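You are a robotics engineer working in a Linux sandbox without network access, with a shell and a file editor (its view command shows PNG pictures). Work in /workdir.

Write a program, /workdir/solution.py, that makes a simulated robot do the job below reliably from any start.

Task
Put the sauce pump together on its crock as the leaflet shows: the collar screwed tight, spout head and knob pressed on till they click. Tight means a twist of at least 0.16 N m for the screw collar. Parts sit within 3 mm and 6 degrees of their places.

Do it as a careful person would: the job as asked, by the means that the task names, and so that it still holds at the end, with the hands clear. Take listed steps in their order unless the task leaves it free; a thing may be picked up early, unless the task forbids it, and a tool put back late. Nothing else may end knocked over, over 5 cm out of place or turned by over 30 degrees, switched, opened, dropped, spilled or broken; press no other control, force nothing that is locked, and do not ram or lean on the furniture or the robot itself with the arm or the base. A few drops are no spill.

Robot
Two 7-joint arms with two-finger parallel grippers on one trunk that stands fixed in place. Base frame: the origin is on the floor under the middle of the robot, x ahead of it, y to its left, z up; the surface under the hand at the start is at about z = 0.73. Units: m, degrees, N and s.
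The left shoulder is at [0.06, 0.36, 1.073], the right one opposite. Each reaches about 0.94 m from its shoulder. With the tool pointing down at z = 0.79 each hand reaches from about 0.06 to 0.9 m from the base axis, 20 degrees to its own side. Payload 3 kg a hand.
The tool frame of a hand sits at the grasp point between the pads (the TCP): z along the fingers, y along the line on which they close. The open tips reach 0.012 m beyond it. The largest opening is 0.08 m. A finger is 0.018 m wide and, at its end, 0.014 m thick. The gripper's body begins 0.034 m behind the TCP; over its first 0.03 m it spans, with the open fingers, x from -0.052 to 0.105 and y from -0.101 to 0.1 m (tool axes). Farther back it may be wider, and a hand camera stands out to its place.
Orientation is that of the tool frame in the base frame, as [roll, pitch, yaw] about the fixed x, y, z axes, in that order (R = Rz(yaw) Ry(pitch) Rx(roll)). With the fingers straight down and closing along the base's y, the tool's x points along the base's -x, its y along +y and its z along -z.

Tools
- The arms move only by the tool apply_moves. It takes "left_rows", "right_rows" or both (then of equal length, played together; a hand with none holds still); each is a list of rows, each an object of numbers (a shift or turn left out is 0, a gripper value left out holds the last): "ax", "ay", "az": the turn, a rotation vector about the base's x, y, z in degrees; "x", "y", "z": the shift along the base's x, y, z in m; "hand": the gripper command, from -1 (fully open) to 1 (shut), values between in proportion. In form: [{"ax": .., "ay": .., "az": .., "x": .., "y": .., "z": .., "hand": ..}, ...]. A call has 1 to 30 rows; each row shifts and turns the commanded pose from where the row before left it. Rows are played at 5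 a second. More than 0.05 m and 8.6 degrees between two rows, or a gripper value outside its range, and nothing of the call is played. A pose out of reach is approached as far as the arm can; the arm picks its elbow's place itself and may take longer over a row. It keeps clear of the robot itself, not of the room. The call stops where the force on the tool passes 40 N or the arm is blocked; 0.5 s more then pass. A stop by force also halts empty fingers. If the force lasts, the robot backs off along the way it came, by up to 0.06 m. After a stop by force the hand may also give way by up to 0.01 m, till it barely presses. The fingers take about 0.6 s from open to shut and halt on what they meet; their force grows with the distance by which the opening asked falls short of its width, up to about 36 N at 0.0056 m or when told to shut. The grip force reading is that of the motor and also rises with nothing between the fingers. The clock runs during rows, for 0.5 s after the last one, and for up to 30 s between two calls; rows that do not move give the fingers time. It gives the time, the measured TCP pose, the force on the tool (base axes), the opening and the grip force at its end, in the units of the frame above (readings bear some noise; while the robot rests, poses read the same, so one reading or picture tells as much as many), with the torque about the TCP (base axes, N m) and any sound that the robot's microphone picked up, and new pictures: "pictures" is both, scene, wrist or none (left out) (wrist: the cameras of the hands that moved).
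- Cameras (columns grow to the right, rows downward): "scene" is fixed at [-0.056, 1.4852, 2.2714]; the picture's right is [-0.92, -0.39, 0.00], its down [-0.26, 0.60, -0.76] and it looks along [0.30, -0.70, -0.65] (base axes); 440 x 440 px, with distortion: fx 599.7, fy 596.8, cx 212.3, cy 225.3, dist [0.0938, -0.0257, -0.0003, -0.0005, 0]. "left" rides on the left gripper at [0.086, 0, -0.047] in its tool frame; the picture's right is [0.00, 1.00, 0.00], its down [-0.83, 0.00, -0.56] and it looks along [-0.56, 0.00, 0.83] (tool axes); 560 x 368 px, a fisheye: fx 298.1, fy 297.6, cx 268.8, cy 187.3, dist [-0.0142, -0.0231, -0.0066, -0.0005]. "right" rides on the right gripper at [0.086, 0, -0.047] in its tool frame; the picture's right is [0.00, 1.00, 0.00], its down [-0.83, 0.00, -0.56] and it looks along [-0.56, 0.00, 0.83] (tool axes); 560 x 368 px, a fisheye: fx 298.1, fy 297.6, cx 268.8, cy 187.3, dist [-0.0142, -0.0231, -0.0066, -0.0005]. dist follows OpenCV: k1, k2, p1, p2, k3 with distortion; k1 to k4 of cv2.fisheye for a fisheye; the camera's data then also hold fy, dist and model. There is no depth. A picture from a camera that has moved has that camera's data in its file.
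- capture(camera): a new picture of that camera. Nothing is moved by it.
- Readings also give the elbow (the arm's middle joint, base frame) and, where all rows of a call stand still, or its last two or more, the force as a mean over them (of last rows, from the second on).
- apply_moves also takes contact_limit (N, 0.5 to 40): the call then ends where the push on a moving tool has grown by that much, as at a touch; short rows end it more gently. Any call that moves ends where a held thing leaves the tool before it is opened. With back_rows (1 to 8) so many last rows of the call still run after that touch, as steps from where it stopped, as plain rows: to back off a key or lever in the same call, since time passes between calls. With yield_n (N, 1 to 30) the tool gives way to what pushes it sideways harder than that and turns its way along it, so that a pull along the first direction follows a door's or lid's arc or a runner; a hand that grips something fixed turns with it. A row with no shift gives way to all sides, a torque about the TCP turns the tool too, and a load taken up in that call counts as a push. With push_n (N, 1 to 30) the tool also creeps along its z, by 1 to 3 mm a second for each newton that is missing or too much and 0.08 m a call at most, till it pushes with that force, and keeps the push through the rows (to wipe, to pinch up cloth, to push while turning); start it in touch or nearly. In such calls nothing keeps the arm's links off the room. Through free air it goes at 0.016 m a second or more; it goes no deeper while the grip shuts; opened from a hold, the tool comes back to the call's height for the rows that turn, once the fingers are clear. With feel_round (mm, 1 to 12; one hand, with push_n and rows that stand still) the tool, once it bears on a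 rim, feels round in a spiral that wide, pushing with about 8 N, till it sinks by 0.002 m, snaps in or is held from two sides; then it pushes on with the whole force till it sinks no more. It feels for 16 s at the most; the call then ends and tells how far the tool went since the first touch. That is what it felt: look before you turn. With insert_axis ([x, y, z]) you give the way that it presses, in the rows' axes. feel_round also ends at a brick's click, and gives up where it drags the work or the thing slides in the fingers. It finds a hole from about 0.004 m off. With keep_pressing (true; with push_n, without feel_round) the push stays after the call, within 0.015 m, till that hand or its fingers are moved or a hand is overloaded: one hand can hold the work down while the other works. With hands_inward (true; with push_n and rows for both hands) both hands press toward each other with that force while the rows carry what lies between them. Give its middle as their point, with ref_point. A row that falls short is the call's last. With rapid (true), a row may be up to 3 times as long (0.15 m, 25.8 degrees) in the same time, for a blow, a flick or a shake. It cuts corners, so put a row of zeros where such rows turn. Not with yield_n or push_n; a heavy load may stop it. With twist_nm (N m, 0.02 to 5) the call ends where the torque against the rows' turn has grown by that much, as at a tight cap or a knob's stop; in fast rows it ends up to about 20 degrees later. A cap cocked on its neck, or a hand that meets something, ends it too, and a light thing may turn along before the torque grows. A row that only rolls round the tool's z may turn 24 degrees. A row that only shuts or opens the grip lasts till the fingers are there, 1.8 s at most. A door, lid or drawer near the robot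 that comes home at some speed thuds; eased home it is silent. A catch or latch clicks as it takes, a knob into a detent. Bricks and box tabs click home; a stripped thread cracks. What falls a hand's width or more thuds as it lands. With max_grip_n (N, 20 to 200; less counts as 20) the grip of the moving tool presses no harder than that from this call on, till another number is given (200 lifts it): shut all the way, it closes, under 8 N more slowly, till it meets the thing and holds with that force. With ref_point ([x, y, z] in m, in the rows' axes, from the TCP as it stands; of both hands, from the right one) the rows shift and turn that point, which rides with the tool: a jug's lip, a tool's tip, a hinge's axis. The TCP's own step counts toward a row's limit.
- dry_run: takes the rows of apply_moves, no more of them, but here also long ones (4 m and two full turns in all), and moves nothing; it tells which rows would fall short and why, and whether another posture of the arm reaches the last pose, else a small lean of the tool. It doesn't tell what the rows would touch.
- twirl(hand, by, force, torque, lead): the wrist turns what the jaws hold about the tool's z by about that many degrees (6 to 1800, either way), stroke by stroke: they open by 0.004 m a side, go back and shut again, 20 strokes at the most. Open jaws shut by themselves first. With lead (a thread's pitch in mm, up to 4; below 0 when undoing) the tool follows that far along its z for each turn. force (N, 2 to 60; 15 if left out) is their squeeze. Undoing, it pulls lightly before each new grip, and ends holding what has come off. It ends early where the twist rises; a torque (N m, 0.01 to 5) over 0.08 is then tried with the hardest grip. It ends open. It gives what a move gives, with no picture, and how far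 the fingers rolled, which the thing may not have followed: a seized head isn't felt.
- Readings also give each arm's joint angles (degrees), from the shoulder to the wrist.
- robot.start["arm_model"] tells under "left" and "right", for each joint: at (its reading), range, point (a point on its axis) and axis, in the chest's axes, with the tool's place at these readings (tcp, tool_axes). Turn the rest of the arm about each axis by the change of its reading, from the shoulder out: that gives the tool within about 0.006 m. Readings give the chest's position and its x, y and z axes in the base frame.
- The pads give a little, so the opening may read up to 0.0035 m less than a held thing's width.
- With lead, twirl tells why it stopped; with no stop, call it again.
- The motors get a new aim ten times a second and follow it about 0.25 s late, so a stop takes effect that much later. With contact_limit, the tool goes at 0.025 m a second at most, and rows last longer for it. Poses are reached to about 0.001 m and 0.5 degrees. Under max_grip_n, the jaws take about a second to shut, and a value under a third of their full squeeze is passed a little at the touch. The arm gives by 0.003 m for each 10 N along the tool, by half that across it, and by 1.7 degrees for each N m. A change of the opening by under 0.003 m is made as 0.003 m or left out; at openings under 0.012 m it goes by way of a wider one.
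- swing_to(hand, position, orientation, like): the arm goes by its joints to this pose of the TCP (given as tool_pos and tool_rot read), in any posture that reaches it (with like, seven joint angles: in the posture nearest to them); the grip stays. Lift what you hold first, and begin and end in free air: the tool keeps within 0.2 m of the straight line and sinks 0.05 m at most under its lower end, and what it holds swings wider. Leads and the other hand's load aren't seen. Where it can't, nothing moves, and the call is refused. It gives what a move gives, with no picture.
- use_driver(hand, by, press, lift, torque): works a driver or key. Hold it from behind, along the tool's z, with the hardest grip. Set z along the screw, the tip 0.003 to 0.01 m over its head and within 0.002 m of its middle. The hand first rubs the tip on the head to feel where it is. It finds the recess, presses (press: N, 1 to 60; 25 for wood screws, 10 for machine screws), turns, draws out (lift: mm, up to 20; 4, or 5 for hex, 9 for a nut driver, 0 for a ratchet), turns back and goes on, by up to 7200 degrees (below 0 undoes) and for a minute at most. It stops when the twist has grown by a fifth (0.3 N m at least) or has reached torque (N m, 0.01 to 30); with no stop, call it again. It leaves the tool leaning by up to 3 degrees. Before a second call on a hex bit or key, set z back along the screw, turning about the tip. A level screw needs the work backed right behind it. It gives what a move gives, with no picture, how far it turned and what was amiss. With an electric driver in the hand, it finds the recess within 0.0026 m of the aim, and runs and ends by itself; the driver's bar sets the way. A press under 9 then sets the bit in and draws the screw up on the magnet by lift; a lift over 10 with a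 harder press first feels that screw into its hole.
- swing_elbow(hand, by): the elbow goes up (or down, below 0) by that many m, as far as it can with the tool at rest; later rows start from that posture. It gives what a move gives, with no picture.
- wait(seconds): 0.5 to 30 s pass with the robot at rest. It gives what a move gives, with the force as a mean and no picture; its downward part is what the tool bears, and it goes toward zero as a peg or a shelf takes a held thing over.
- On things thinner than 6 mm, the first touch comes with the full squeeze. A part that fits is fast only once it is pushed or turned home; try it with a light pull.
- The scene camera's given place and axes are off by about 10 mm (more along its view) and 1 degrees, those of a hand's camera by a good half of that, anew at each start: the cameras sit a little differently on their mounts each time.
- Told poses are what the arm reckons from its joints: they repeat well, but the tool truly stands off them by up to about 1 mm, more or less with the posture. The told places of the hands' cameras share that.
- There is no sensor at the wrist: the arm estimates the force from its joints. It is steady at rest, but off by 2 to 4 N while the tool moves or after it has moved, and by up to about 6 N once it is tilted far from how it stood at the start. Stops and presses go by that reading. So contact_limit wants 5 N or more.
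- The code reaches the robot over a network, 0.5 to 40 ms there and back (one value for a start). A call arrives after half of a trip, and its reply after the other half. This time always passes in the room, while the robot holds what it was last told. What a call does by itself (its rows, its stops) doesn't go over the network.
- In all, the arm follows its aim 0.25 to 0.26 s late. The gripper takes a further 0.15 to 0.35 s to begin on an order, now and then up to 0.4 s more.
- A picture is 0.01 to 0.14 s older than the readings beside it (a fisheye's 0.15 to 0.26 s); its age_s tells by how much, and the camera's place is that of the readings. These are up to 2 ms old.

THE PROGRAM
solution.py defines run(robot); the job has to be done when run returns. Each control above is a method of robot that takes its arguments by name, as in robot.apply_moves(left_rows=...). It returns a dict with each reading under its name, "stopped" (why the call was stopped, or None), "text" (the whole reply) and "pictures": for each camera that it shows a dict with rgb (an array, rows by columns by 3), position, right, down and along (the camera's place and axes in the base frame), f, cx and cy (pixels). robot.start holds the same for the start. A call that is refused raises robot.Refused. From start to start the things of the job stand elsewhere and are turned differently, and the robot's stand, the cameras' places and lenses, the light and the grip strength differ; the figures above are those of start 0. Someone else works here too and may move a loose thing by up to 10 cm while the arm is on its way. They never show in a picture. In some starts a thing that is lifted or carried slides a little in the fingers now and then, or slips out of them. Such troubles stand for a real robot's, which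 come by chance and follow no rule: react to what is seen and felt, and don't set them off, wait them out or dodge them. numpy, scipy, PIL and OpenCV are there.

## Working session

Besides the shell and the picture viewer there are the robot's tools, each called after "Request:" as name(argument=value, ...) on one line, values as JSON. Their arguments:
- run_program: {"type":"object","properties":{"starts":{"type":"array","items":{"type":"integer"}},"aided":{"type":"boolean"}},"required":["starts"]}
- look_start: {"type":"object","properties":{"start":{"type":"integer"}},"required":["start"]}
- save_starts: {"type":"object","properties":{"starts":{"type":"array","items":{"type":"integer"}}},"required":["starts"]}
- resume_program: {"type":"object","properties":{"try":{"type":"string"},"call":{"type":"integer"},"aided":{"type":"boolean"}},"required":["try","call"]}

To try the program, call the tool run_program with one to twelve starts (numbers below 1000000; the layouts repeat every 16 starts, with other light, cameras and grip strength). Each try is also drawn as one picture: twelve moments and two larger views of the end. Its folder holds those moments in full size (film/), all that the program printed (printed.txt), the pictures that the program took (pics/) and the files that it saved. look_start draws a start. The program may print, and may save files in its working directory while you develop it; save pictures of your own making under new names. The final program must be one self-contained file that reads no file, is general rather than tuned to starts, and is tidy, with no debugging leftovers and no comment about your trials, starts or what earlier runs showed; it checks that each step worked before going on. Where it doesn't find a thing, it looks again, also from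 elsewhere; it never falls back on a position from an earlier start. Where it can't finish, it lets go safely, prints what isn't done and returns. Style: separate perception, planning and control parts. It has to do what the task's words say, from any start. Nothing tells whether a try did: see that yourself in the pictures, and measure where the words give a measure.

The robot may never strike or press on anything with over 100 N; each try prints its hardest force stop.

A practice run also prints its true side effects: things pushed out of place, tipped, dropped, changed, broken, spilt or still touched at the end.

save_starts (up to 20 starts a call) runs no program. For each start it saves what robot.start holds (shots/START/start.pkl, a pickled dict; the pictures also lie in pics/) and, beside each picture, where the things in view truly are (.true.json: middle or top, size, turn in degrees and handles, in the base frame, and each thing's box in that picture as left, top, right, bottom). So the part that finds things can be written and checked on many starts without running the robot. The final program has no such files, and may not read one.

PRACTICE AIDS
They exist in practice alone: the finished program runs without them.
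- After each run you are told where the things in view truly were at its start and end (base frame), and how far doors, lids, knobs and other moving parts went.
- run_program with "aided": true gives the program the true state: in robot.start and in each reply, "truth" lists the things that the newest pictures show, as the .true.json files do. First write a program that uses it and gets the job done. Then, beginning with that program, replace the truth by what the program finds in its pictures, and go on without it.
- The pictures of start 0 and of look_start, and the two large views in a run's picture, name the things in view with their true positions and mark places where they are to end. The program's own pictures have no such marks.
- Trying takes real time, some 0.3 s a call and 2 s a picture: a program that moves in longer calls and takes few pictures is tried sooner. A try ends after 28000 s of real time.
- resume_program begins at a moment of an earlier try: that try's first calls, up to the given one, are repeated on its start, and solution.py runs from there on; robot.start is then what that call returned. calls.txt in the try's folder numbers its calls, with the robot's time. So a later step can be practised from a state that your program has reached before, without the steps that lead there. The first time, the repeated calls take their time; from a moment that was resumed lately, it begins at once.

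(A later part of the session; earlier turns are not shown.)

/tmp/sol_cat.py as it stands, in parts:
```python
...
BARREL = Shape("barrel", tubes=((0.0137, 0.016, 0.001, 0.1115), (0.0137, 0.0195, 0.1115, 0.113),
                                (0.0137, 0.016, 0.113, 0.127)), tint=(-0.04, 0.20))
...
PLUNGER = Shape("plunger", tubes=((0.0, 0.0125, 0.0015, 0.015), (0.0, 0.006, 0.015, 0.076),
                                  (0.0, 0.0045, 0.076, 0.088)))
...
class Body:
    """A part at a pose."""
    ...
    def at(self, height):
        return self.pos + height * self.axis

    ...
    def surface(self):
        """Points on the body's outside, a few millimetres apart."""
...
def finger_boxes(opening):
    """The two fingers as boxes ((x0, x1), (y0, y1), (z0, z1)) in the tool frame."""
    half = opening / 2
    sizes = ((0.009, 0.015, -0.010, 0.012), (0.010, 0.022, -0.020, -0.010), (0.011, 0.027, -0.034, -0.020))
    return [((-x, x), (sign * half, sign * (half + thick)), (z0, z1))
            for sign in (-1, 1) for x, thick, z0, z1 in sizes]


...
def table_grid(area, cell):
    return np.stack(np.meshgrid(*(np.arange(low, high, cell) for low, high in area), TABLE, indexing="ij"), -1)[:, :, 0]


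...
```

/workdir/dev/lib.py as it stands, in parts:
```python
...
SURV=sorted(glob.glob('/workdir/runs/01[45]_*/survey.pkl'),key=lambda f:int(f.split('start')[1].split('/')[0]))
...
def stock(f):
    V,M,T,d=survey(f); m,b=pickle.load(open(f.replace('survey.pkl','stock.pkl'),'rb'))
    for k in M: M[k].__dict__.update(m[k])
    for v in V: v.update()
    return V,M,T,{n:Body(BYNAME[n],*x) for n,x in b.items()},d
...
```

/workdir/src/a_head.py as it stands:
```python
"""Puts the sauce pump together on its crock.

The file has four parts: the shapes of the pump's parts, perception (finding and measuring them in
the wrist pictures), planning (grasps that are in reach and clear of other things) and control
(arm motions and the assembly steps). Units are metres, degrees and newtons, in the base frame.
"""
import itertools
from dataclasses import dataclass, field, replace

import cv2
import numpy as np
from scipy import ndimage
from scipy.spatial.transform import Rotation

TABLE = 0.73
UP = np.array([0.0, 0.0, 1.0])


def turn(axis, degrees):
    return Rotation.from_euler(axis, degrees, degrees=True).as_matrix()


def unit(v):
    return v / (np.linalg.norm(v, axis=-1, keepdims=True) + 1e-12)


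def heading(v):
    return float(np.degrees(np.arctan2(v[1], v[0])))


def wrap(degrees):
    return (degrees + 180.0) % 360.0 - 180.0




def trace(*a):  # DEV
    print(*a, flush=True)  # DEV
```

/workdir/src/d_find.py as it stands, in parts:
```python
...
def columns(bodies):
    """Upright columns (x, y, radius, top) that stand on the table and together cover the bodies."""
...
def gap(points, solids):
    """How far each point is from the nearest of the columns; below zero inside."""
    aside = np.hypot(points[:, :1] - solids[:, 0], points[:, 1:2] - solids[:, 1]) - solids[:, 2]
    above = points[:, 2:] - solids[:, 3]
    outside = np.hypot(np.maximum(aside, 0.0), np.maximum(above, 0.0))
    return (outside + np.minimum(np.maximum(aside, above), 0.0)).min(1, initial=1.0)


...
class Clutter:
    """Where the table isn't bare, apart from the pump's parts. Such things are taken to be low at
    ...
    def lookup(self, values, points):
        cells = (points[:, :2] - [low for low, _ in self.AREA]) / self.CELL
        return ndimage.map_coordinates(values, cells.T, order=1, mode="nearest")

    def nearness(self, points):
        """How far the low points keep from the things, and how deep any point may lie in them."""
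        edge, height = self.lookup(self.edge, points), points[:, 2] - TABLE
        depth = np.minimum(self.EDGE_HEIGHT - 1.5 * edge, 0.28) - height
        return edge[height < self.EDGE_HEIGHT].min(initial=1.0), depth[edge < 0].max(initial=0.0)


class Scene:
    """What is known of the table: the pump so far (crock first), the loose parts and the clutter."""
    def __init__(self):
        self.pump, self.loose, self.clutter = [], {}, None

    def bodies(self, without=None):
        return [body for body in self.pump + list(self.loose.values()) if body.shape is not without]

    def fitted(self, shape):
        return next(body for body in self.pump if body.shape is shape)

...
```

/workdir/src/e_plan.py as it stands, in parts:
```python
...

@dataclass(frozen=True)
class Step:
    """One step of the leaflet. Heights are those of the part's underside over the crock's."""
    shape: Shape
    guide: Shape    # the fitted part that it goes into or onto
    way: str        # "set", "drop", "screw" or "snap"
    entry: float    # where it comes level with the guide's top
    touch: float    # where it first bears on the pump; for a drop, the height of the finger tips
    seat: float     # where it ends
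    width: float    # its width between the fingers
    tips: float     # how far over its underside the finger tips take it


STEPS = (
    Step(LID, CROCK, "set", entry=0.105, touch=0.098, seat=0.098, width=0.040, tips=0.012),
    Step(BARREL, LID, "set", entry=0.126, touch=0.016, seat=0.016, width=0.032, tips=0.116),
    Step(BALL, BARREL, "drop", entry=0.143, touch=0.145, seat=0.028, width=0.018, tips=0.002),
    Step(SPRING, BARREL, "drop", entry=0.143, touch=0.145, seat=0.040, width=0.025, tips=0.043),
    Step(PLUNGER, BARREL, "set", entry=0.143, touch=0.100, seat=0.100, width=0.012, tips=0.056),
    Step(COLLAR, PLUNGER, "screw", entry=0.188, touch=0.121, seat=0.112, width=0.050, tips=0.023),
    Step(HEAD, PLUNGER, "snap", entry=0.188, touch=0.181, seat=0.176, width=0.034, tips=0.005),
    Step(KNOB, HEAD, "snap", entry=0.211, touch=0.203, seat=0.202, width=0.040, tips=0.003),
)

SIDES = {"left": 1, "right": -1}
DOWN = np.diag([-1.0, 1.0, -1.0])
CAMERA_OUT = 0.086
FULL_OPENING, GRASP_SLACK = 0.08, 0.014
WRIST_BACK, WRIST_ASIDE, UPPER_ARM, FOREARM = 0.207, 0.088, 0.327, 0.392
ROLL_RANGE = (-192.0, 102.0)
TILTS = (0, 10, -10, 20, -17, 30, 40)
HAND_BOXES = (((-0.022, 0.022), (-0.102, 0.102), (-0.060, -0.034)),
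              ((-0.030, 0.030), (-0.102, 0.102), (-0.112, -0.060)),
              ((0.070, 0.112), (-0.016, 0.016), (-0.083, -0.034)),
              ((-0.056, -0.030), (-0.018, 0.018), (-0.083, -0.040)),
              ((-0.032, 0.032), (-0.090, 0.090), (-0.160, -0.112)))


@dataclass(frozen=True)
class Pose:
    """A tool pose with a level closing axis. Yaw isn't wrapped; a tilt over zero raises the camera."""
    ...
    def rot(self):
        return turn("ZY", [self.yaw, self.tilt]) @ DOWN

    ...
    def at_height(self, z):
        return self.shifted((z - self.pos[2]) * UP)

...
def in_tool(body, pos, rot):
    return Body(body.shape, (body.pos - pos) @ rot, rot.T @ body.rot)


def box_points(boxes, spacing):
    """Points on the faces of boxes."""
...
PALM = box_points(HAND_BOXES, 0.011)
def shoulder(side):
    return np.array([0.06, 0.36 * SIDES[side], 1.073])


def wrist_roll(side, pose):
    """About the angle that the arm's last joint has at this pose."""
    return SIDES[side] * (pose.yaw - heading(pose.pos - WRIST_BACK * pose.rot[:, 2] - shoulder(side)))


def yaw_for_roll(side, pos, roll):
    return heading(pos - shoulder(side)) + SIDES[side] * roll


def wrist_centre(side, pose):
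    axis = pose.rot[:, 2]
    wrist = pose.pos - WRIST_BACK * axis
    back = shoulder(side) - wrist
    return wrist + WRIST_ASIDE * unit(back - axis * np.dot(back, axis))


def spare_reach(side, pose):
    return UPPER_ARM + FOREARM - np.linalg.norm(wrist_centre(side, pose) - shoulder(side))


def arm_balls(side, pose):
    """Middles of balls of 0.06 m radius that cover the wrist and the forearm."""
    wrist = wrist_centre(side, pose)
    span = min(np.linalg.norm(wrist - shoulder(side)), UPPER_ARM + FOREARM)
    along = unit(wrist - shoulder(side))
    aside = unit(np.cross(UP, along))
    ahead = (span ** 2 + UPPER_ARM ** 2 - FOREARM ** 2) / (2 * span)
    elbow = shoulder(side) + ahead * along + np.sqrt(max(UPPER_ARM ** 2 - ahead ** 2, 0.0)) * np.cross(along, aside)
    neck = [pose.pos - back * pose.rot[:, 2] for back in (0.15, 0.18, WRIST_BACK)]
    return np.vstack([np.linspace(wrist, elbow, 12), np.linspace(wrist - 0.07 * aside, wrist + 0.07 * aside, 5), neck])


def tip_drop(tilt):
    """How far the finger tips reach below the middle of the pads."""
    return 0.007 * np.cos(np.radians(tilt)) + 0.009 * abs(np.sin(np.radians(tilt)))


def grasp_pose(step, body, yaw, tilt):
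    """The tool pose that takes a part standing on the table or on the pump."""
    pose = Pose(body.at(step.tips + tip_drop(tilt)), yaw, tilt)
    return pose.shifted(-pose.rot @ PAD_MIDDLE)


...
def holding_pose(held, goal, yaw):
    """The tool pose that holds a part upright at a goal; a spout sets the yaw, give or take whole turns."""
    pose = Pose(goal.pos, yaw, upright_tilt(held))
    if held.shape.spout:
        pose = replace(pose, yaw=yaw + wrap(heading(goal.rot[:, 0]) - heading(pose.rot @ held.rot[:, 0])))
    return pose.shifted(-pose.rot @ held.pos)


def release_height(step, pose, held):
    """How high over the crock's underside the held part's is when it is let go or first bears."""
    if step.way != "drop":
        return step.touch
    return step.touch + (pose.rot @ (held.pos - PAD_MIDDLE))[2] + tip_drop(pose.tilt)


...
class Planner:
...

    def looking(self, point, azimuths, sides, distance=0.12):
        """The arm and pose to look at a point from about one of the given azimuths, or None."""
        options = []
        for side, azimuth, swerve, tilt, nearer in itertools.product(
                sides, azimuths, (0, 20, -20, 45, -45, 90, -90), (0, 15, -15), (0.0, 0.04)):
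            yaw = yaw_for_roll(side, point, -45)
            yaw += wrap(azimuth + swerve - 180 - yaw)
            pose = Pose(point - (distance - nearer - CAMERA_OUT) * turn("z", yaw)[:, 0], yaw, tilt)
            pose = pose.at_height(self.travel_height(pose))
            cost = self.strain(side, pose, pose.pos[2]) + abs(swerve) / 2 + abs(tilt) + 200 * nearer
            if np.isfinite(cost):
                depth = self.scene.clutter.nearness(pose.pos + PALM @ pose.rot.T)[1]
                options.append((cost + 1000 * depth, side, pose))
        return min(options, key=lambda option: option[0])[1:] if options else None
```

View /workdir/view/a.png

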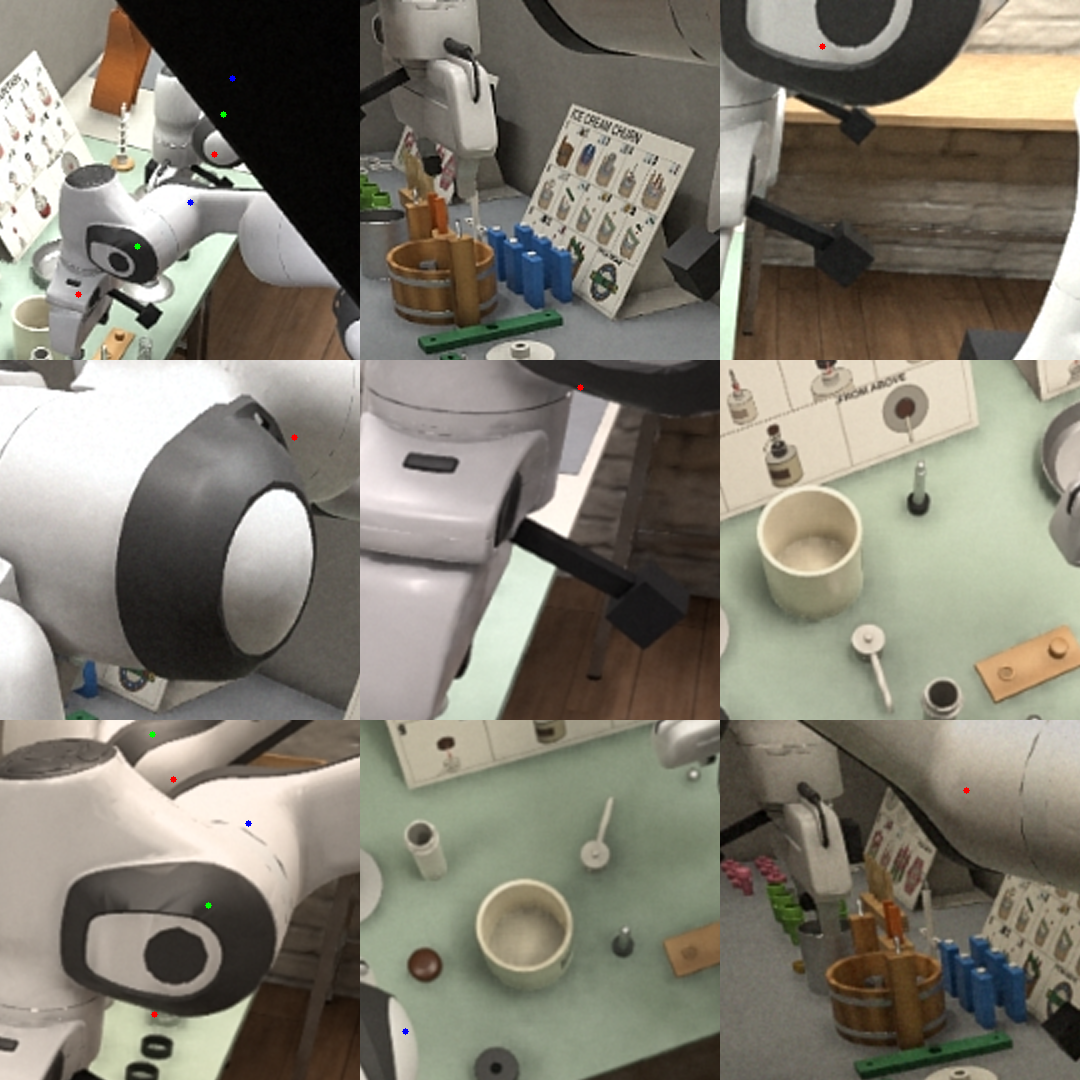

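```bash
cd /workdir; python - <<'E'
s=open('src/e_plan.py').read()
old=s[s.index("def arm_balls"):s.index("def tip_drop")]
new='''def arm_balls(side, pose):
    """Middles of the balls that cover the wrist and the forearm, which bulges toward the other arm."""
    wrist = wrist_centre(side, pose)
    span = min(np.linalg.norm(wrist - shoulder(side)), UPPER_ARM + FOREARM)
    along = unit(wrist - shoulder(side))
    left = unit(np.cross(UP, along))
    ahead = (span ** 2 + UPPER_ARM ** 2 - FOREARM ** 2) / (2 * span)
    elbow = shoulder(side) + ahead * along + np.sqrt(max(UPPER_ARM ** 2 - ahead ** 2, 0.0)) * np.cross(along, left)
    bulge = -0.085 * SIDES[side] * left
    corners = [pose.pos - 0.14 * pose.rot[:, 2], pose.pos - WRIST_BACK * pose.rot[:, 2], wrist, wrist + bulge,
               (wrist + elbow + bulge) / 2, elbow]
    return np.vstack([np.linspace(a, b, 6) for a, b in zip(corners, corners[1:])])


'''
s=s.replace(old,new)
s=s.replace("WRIST_BACK, WRIST_ASIDE, UPPER_ARM, FOREARM = 0.207, 0.088, 0.327, 0.392","WRIST_BACK, WRIST_ASIDE, UPPER_ARM, FOREARM, ARM_RADIUS = 0.207, 0.088, 0.327, 0.392, 0.056")
s=s.replace('''
SIDES = {''','''PIN_GRIP = replace(STEPS[-2], width=0.009, tips=0.0275)    # the spout head by its pin, to move it only

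SIDES = {''')
old=s[s.index("@dataclass\nclass Transfer"):s.index("    def looking(")]
new='''@dataclass
class Transfer:
    """How to take a part and where to bring it: onto the pump, or to a better spot on the table."""
    grip: Step
    side: str
    grasp: Pose
    place: Pose
    cost: float
    spot: Body = None


def cheapest(transfers):
    return min(filter(None, transfers), key=lambda transfer: transfer.cost, default=None)


class Planner:
    """Chooses arms and tool poses by a cost that counts tilt, narrow gaps and a stretched arm."""
    AWKWARD = 60

    def __init__(self, scene):
        self.scene = scene

    def travel_height(self, pose, held=None):
        """The height at which the tool and what it holds pass over everything."""
        tallest = max([TABLE + BARREL.height] + [body.at(body.shape.height)[2] for body in self.scene.bodies()])
        points = [PALM, box_points(finger_boxes(FULL_OPENING), 1.0)] + ([held.surface()] if held else [])
        return tallest + 0.025 - (np.vstack(points) @ pose.rot[2]).min()

    def strain(self, side, pose, height):
        """The cost of reaching a pose and the place over it at the given height."""
        spare = min(spare_reach(side, pose), spare_reach(side, pose.at_height(height)))
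        roll = wrist_roll(side, pose)
        if spare < 0.008 or not ROLL_RANGE[0] <= roll <= ROLL_RANGE[1] or SIDES[side] * pose.pos[1] < -0.25:
            return np.inf
        return 400 * max(0.03 - spare, 0.0) + 0.02 * abs(roll + 30)

    def crowding(self, side, pose, grip, solids, part):
        """The cost of the hand's and the arm's nearness to the solids, the table, the clutter and the part."""
        def fingers(opening, spacing):
            return pose.pos + box_points(finger_boxes(opening), spacing) @ pose.rot.T

        palm, own = pose.pos + PALM @ pose.rot.T, columns([part])
        hand = np.vstack([palm, fingers(grip.width + GRASP_SLACK, 0.005)])
        near = solids[np.hypot(*(solids[:, :2] - pose.pos[:2]).T) < solids[:, 2] + 0.2]
        room = min(gap(hand, near).min(), gap(arm_balls(side, pose), solids).min() - ARM_RADIUS,
                   palm[:, 2].min() - TABLE, gap(palm, own).min() + 0.005)
        if part.shape.spout and grip is not PIN_GRIP:
            jaws = np.vstack([fingers(grip.width - 0.002, 0.003), fingers(grip.width + GRASP_SLACK, 0.003)])
            room = min(room, 2 * gap(jaws, own[np.hypot(*(own[:, :2] - part.pos[:2]).T) > 0.01]).min())
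        if room < 0.004:
            return np.inf
        edge, depth = self.scene.clutter.nearness(hand)
        return 2e5 * max(0.016 - room, 0.0) ** 2 + min(2e5 * max(0.012 - edge, 0.0) ** 2, 100) + 1000 * depth

    def placing(self, side, grip, held, goal):
        """The best pose to hold a part upright at a goal, with its cost."""
        solids = columns(self.scene.bodies(without=held.shape))
        solids = solids[(np.hypot(*(solids[:, :2] - goal.pos[:2]).T) > 0.006) | (solids[:, 2] > 0.03)]
        rolls = np.arange(ROLL_RANGE[0] + 10, ROLL_RANGE[1], 140 if held.shape.spout else 15)
        poses = [holding_pose(held, goal, yaw_for_roll(side, goal.pos, roll)) for roll in rolls]
        height = self.travel_height(poses[0], held)
        best = (np.inf, None)
        for strain, pose in sorted(((self.strain(side, pose, height), pose) for pose in poses), key=lambda o: o[0]):
            if strain < best[0]:
                best = min(best, (strain + self.crowding(side, pose, grip, solids, goal), pose), key=lambda o: o[0])
        return best

    def grasps(self, grip, body, favoured):
        """Ways to take a part that are in reach and clear, as (cost, side, pose), tilt by tilt."""
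        solids = columns(self.scene.bodies(without=body.shape))
        for tilt in TILTS:
            height, found = self.travel_height(Pose(body.pos, 0.0, tilt)) + grip.tips, []
            for side, roll in itertools.product(SIDES, np.arange(ROLL_RANGE[0] + 6, ROLL_RANGE[1], 6)):
                pose = grasp_pose(grip, body, yaw_for_roll(side, body.pos, roll), tilt)
                cost = self.strain(side, pose, height)
                if np.isfinite(cost):
                    cost += self.crowding(side, pose, grip, solids, body) + abs(tilt) + 4 * (side != favoured)
                    found.append((cost, side, pose))
            yield abs(tilt), sorted((grasp for grasp in found if np.isfinite(grasp[0])), key=lambda grasp: grasp[0])

    def fitting_goal(self, step, pose, held):
        """Where on the pump the held part is to be let go or to bear."""
        pos = self.scene.fitted(step.guide).pos * [1, 1, 0] + (TABLE + release_height(step, pose, held)) * UP
        return Body(step.shape, pos, turn("z", self.scene.label))

    def direct(self, step, body, favoured):
        """The best way to bring a part onto the pump in one grasp, or None."""
        best, placings = None, {}
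        for least, grasps in self.grasps(step, body, favoured):
            for cost, side, pose in grasps:
                if best and cost >= best.cost:
                    break
                key = (side, pose.tilt, pose.yaw if step.shape.spout else 0)
                if key not in placings:
                    held = in_tool(body, pose.pos, pose.rot)
                    placings[key] = self.placing(side, step, held, self.fitting_goal(step, pose, held))
                more, place = placings[key]
                best = cheapest([best, place and Transfer(step, side, pose, place, cost + more)])
            if best and best.cost <= least + 10:
                break
        return best

    def free_spots(self, shape):
        """Roomy places on the table near the middle of the work area, the best first."""
        spots = table_grid(((0.52, 0.76), (-0.2, 0.21)), 0.02).reshape(-1, 3)
        room = np.minimum(gap(spots, columns(self.scene.bodies(without=shape))),
                          self.scene.clutter.lookup(self.scene.clutter.room, spots))
        merit = np.minimum(room, 0.11) - 0.15 * np.hypot(spots[:, 0] - 0.6, spots[:, 1])
        for i in np.argsort(-merit)[:16:2]:
            for spin in range(0, 360, 45) if shape.spout else [0]:
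                spot = Body(shape, spots[i], turn("z", spin))
                foot = spot.surface()
                if min(gap(foot, columns(self.scene.bodies(without=shape))).min(),
                       self.scene.clutter.lookup(self.scene.clutter.room, foot).min()) > 0.025:
                    yield spot

    def foresee(self, step):
        """A planner for the scene as it will be at a later step."""
        scene = copy.copy(self.scene)
        scene.pump, scene.loose = list(scene.pump), dict(scene.loose)
        for earlier in STEPS[:STEPS.index(step)]:
            if scene.loose.pop(earlier.shape, None):
                scene.pump.append(Body(earlier.shape, scene.pump[0].pos + earlier.seat * UP, turn("z", scene.label)))
        return Planner(scene)

    def by_way_of_table(self, step, favoured):
        """The best way to move a part now to a spot from where it can go onto the pump in its turn, or None."""
        body, later, best = self.scene.loose[step.shape], self.foresee(step), None
        grasps = [(cost + 15 * (grip is PIN_GRIP), grip, side, pose)
                  for grip in ([step, PIN_GRIP] if step.shape.spout else [step])
                  for _, found in self.grasps(grip, body, favoured) for cost, side, pose in found[:3]]
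        grasps = sorted(grasps, key=lambda grasp: grasp[0])[:6]
        for spot in itertools.islice(self.free_spots(step.shape), 12) if grasps else ():
            onward = later.direct(step, spot, favoured)
            for cost, grip, side, pose in grasps if onward else ():
                more, place = self.placing(side, grip, in_tool(body, pose.pos, pose.rot), spot)
                best = cheapest([best, place and Transfer(grip, side, pose, place, cost + more + onward.cost, spot)])
            if best and best.cost < grasps[0][0] + 25:
                break
        return best

    def transfer(self, step, favoured):
        """The way to get a part onto the pump in its turn: directly, or first to a better spot."""
        best = self.foresee(step).direct(step, self.scene.loose[step.shape], favoured)
        if best and best.cost < self.AWKWARD:
            return best
        other = self.by_way_of_table(step, favoured)
        return cheapest([best, other and replace(other, cost=other.cost + 15)])

'''
s=s.replace(old,new)
open('src/e_plan.py','w').write(s)
s=open('src/a_head.py').read()
s=s.replace("import itertools\n","import copy\nimport itertools\n")
open('src/a_head.py','w').write(s)
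s=open('src/d_find.py').read()
s=s.replace("self.pump, self.loose, self.clutter = [], {}, None","self.pump, self.loose, self.clutter, self.label = [], {}, None, 0.0")
open('src/d_find.py','w').write(s)
E
cd dev; cat > t13.py <<'E'
from lib import *
for f in SURV[int(sys.argv[1])::2]:
    V,M,T,B,d=stock(f); S=Scene(); S.pump=[B['crock']]; S.loose={b.shape:b for n,b in B.items() if n!='crock'}; S.clutter=Clutter(V,S.bodies()); P=Planner(S)
    S.label=label=heading(T['crock'].rot[:,0]); side='left'; out=f.split('/')[-2][4:]; t0=time.time()
    show=lambda st,t:f" | {st.shape.name[:4]} "+('NONE' if t is None else f"{t.side[0]}{t.grasp.tilt:+.0f} c{t.cost:.0f}{' RELAY' if t.spot else ''}{' pin' if t.grip is PIN_GRIP else ''}")
    for i,st in enumerate(STEPS):
        if st.shape is PLUNGER:
            for l in STEPS[i+1:]:
                t=P.transfer(l,side)
                if t is None or t.spot: out+=show(l,t)+' early'
                if t and t.spot: S.loose[l.shape]=t.spot
        for k in range(2):
            t=P.transfer(st,side); out+=show(st,t)
            if t is None or not t.spot: break
            S.loose[st.shape]=t.spot
        if t: side=t.side
        del S.loose[st.shape]
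        if st.way!='drop': S.pump.append(Body(st.shape,S.pump[0].pos+st.seat*UP,turn('z',label)))
    print(out,round(time.time()-t0),flush=True)
E
export OMP_NUM_THREADS=1; (python t13.py 0 > /tmp/o0 2>&1 & python t13.py 1 > /tmp/o1 2>&1; wait); cat /tmp/o0 /tmp/o1
```

```text
start0 | lid l+0 c31 | barr r+0 c4 | ball r-17 c184 | spri r+0 c0 | plun r+0 c1 | coll r+10 c12 | spou r+0 c3 | knob l-10 c14 5
start2 | lid l+0 c25 | barr r+20 c29 | ball l+0 c4 | spri l+0 c0 | plun r-10 c18 | coll l+0 c4 | spou r-10 c18 | knob l+0 c5 4
start4 | lid l+0 c23 | barr l+0 c5 | ball l+0 c1 | spri l-17 c24 | plun l+0 c2 | coll l+0 c3 | spou r-17 c32 | knob l-10 c17 5
start6 | lid l+0 c23 | barr l+10 c16 | ball r+0 c9 | spri l+0 c61 | spou l-10 c72 RELAY pin early | plun l+0 c27 | coll l+0 c0 | spou l+10 c23 | knob l+0 c1 17
start8 | lid l+0 c22 | barr r+0 c5 | ball r+0 c0 | spri r+0 c0 | plun r+0 c1 | coll r+0 c0 | spou r+0 c10 | knob r+0 c1 3
start10 | lid l+0 c22 | barr r+0 c4 | ball r+0 c4 | spri r+0 c0 | plun r+0 c0 | coll r+0 c0 | spou r+0 c39 | knob l-10 c17 7
start12 | lid l+0 c23 | barr l+10 c12 | ball l+0 c0 | spri r+0 c8 | plun l+0 c4 | coll l+0 c0 | spou l+0 c4 | knob l+0 c1 3
start15 | lid l+0 c23 | barr r+0 c4 | ball r+0 c3 | spri r+0 c1 | plun r+0 c6 | coll r+0 c0 | spou r+0 c48 | knob r+0 c0 6
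start1 | lid l+0 c24 | barr l+0 c0 | ball l+0 c12 | spri l+0 c0 | spou l+30 c75 RELAY pin early | knob l+0 c29 RELAY early | plun l+0 c1 | coll l+0 c0 | spou l+0 c7 | knob l+0 c3 7
start3 | lid l+0 c26 | barr l+0 c0 | ball r+10 c16 | spri l+0 c5 | plun l+0 c0 | coll l+0 c0 | spou r-10 c18 | knob l+0 c4 5
start5 | lid l+0 c27 | barr r+0 c4 | ball r+0 c14 | spri r+0 c0 | plun r+0 c0 | coll r+0 c0 | spou r-17 c29 | knob r+0 c0 9
start7 | lid l+0 c26 | barr l+0 c0 | ball r+0 c4 | spri r+0 c0 | plun r+0 c12 | coll r+0 c0 | spou r+0 c2 | knob l+0 c6 4
start9 | lid l+0 c25 | barr r+0 c4 | ball r+0 c2 | spri r+0 c0 | plun r+0 c0 | coll r+10 c15 | spou r+10 c12 | knob r+0 c1 4
start11 | lid l+0 c23 | barr r+0 c4 | ball r+0 c0 | spri r+0 c0 | plun r+0 c0 | coll r+0 c0 | spou r+0 c2 | knob l+10 c31 5
start14 | lid l+0 c23 | barr l+0 c0 | ball l+0 c0 | spri r-10 c16 | spou NONE early | plun r+0 c8 | coll l+0 c4 | spou NONE | knob l+0 c1 6
```

```bash
cd /workdir; python - <<'E'
s=open('src/e_plan.py').read()
old=s[s.index("HAND_BOXES"):s.index("@dataclass(frozen=True)\nclass Pose")]
new='''HAND_BOXES = (((-0.021, 0.021), (-0.102, 0.102), (-0.070, -0.034)),     # body
              ((-0.026, 0.026), (-0.102, 0.102), (-0.112, -0.070)),
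              ((-0.032, 0.032), (-0.090, 0.090), (-0.160, -0.112)),     # flange
              ((0.070, 0.112), (-0.016, 0.016), (-0.083, -0.034)),      # camera
              ((0.030, 0.070), (-0.008, 0.008), (-0.110, -0.060)),
              ((-0.055, -0.021), (-0.018, 0.018), (-0.112, -0.040)))    # cable


'''
s=s.replace(old,new)
open('src/e_plan.py','w').write(s)
E
cd dev; cat > t15.py <<'E'
from lib import *
V,M,T,B,d=stock(SURV[13]); S=Scene(); S.pump=[B['crock']]; S.loose={b.shape:b for n,b in B.items() if n!='crock'}; S.clutter=Clutter(V,S.bodies()); P=Planner(S)
b=B['spout head']; sol=columns([B['crock']]); R=[]
for tilt in (-10,-8,-6,-4,0,3,4,5,6,8,10):
  for roll in range(-190,100,3):
    p=grasp_pose(PIN_GRIP,b,yaw_for_roll('left',b.pos,roll),tilt); sp=spare_reach('left',p); sp2=spare_reach('left',p.at_height(0.92))
    palm=p.pos+PALM@p.rot.T
    if min(sp,sp2)>0.002: R.append((round(gap(palm,sol).min()*1e3,1),tilt,roll,round(sp*1e3,1),round(gap(arm_balls('left',p),sol).min()*1e3-56),round(S.clutter.nearness(palm)[1]*1e3)))
for r in sorted(R)[::-1][:10]: print(r)
E
python t15.py; python - <<'E'
import cv2,pickle,numpy as np
ims=[]
for s in (1,8):
    st=pickle.load(open(f'/workdir/shots/{s}/start.pkl','rb')); p=st['pictures']['scene']
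    ims.append(cv2.resize(p['rgb'][:260,60:300,::-1],None,fx=2.5,fy=2.5,interpolation=cv2.INTER_CUBIC))
cv2.imwrite('/workdir/view/a.png',np.hstack(ims))
E
```

```text
(np.float64(6.6), 3, -130, np.float64(4.0), 36, 19)
(np.float64(5.9), 4, -130, np.float64(6.1), 35, 16)
(np.float64(5.1), 5, -130, np.float64(8.2), 34, 13)
(np.float64(4.8), 3, -127, np.float64(3.6), 36, 16)
(np.float64(4.6), 3, -133, np.float64(4.4), 36, 23)
(np.float64(3.9), 6, -130, np.float64(10.3), 33, 10)
(np.float64(3.9), 4, -133, np.float64(6.7), 35, 20)
(np.float64(3.6), 4, -127, np.float64(5.6), 35, 13)
(np.float64(3.6), -4, 53, np.float64(5.6), 35, 0)
(np.float64(3.3), 3, -124, np.float64(3.1), 36, 12)
```

View /workdir/view/a.png

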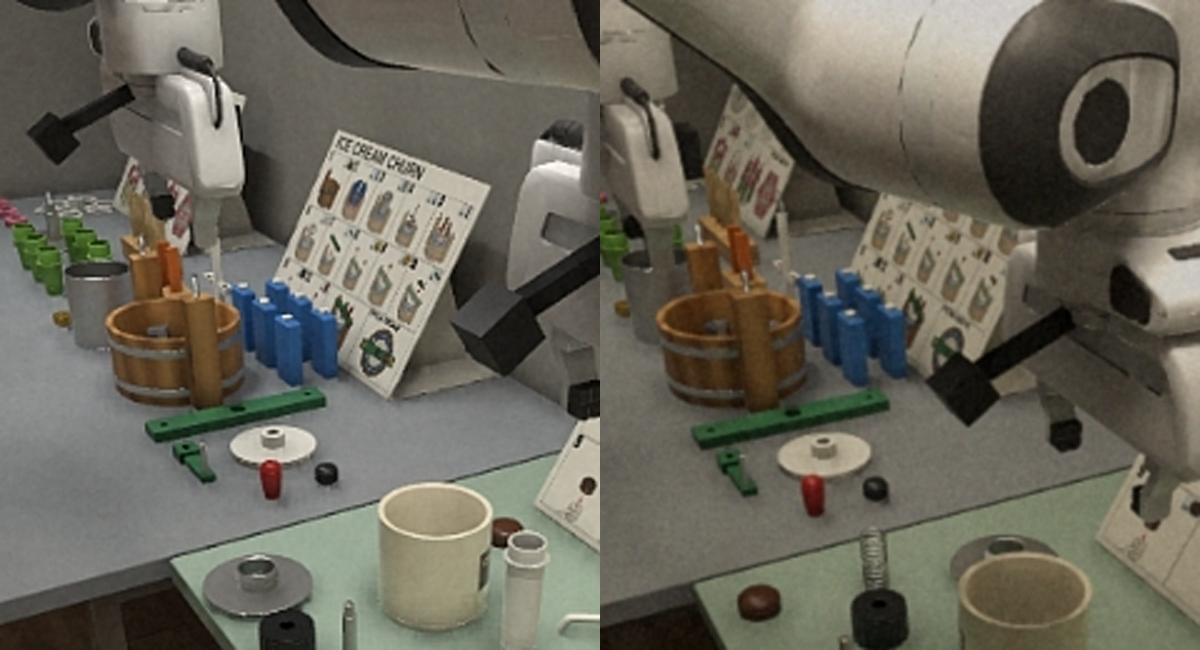

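```bash
cd /workdir; python - <<'E'
s=open('src/e_plan.py').read()
s=s.replace("TILTS = (0, 10, -10, 20, -17, 30, 40)","TILTS = (0, 5, -5, 10, -10, 15, -13, -16, 20, 25, 30, 40)")
s=s.replace("np.arange(ROLL_RANGE[0] + 6, ROLL_RANGE[1], 6)","np.arange(ROLL_RANGE[0] + 2, ROLL_RANGE[1], 3)")
s=s.replace("if spare < 0.008 or","if spare < 0.005 or").replace("if room < 0.004:","if room < 0.003:")
s=s.replace("if best and best.cost <= least + 10:","if best and best.cost <= least + 5:")
s=s.replace("gap(palm, own).min() + 0.005)","gap(palm, own).min() + 0.005)")
s=s.replace("return 400 * max(0.03 - spare, 0.0) + 0.02","return 25000 * max(0.035 - spare, 0.0) ** 2 + 0.02")
s=s.replace("solids = solids[(np.hypot(*(solids[:, :2] - goal.pos[:2]).T) > 0.006) | (solids[:, 2] > 0.03)]","solids = solids[(np.hypot(*(solids[:, :2] - goal.pos[:2]).T) > 0.006) | (solids[:, 2] > goal.shape.radius + 0.02)]")
open('src/e_plan.py','w').write(s)
E
cd dev; export OMP_NUM_THREADS=1; (python t13.py 0 > /tmp/o0 2>&1 & python t13.py 1 > /tmp/o1 2>&1; wait); cat /tmp/o0 /tmp/o1 | cut -c1-230
```

```text
start0 | lid l+5 c8 | barr r+0 c4 | ball r-13 c71 | spri r+0 c0 | plun r+0 c0 | coll r-5 c8 | spou r+0 c3 | knob l-5 c13 12
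start2 | lid l+0 c0 | barr r-16 c28 | ball l+0 c4 | spri l+0 c0 | plun r-10 c19 | coll l+0 c4 | spou r-10 c19 | knob l+0 c5 14
start4 | lid l+0 c1 | barr l+5 c7 | ball l+0 c1 | spri l-16 c25 | plun l+0 c3 | coll l+0 c4 | spou r-16 c26 | knob l-5 c16 16
start6 | lid l+0 c0 | barr l-10 c14 | ball r-5 c9 | spri l-5 c42 | spou l-10 c57 RELAY pin early | plun l+0 c21 | coll l+0 c0 | spou l+5 c13 | knob l+0 c1 42
start8 | lid l+0 c0 | barr r+0 c5 | ball r+0 c0 | spri r+0 c0 | plun r+0 c1 | coll r+0 c0 | spou r+5 c7 | knob r+0 c1 6
start10 | lid l+0 c0 | barr r+0 c4 | ball r+0 c3 | spri r+0 c0 | plun r+0 c0 | coll r+0 c0 | spou r-5 c35 | knob l-5 c14 19
start12 | lid l+0 c0 | barr l-5 c8 | ball l+0 c0 | spri r+0 c10 | plun l+0 c4 | coll l+0 c0 | spou l+0 c4 | knob l+0 c1 7
start15 | lid l+0 c0 | barr r+0 c4 | ball r+0 c3 | spri r+0 c1 | plun r+5 c8 | coll r+0 c0 | spou r+5 c24 | knob r+0 c0 13
start1 | lid l+0 c0 | barr l+0 c0 | ball l+0 c10 | spri l+0 c0 | knob l-5 c30 RELAY early | plun l+0 c1 | coll l+0 c0 | spou l+25 c71 | knob l+5 c8 41
start3 | lid l+0 c2 | barr l+0 c0 | ball r-10 c14 | spri l+0 c5 | plun l+0 c0 | coll l+0 c0 | spou r-10 c17 | knob l+0 c4 13
start5 | lid l+0 c4 | barr r+0 c4 | ball r-5 c6 | spri r+0 c0 | plun r+0 c0 | coll r+0 c0 | spou r-16 c28 | knob r+0 c0 24
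start7 | lid l+0 c2 | barr l+0 c0 | ball r+0 c4 | spri r+0 c0 | plun r+0 c10 | coll r+0 c0 | spou r+0 c2 | knob l+0 c5 7
start9 | lid l+0 c0 | barr r+0 c4 | ball r+0 c2 | spri r+0 c0 | plun r+0 c0 | coll r+5 c6 | spou r+10 c12 | knob r+0 c1 9
start11 | lid l+0 c0 | barr r+0 c4 | ball r+0 c0 | spri r+0 c0 | plun r+0 c0 | coll r+0 c0 | spou r+0 c2 | knob l+10 c24 12
start14 | lid l+0 c0 | barr l+0 c0 | ball l+0 c0 | spri r-10 c16 | spou l+5 c122 RELAY pin early | plun r+5 c9 | coll l+0 c4 | spou l+0 c12 | knob l+0 c1 71
```

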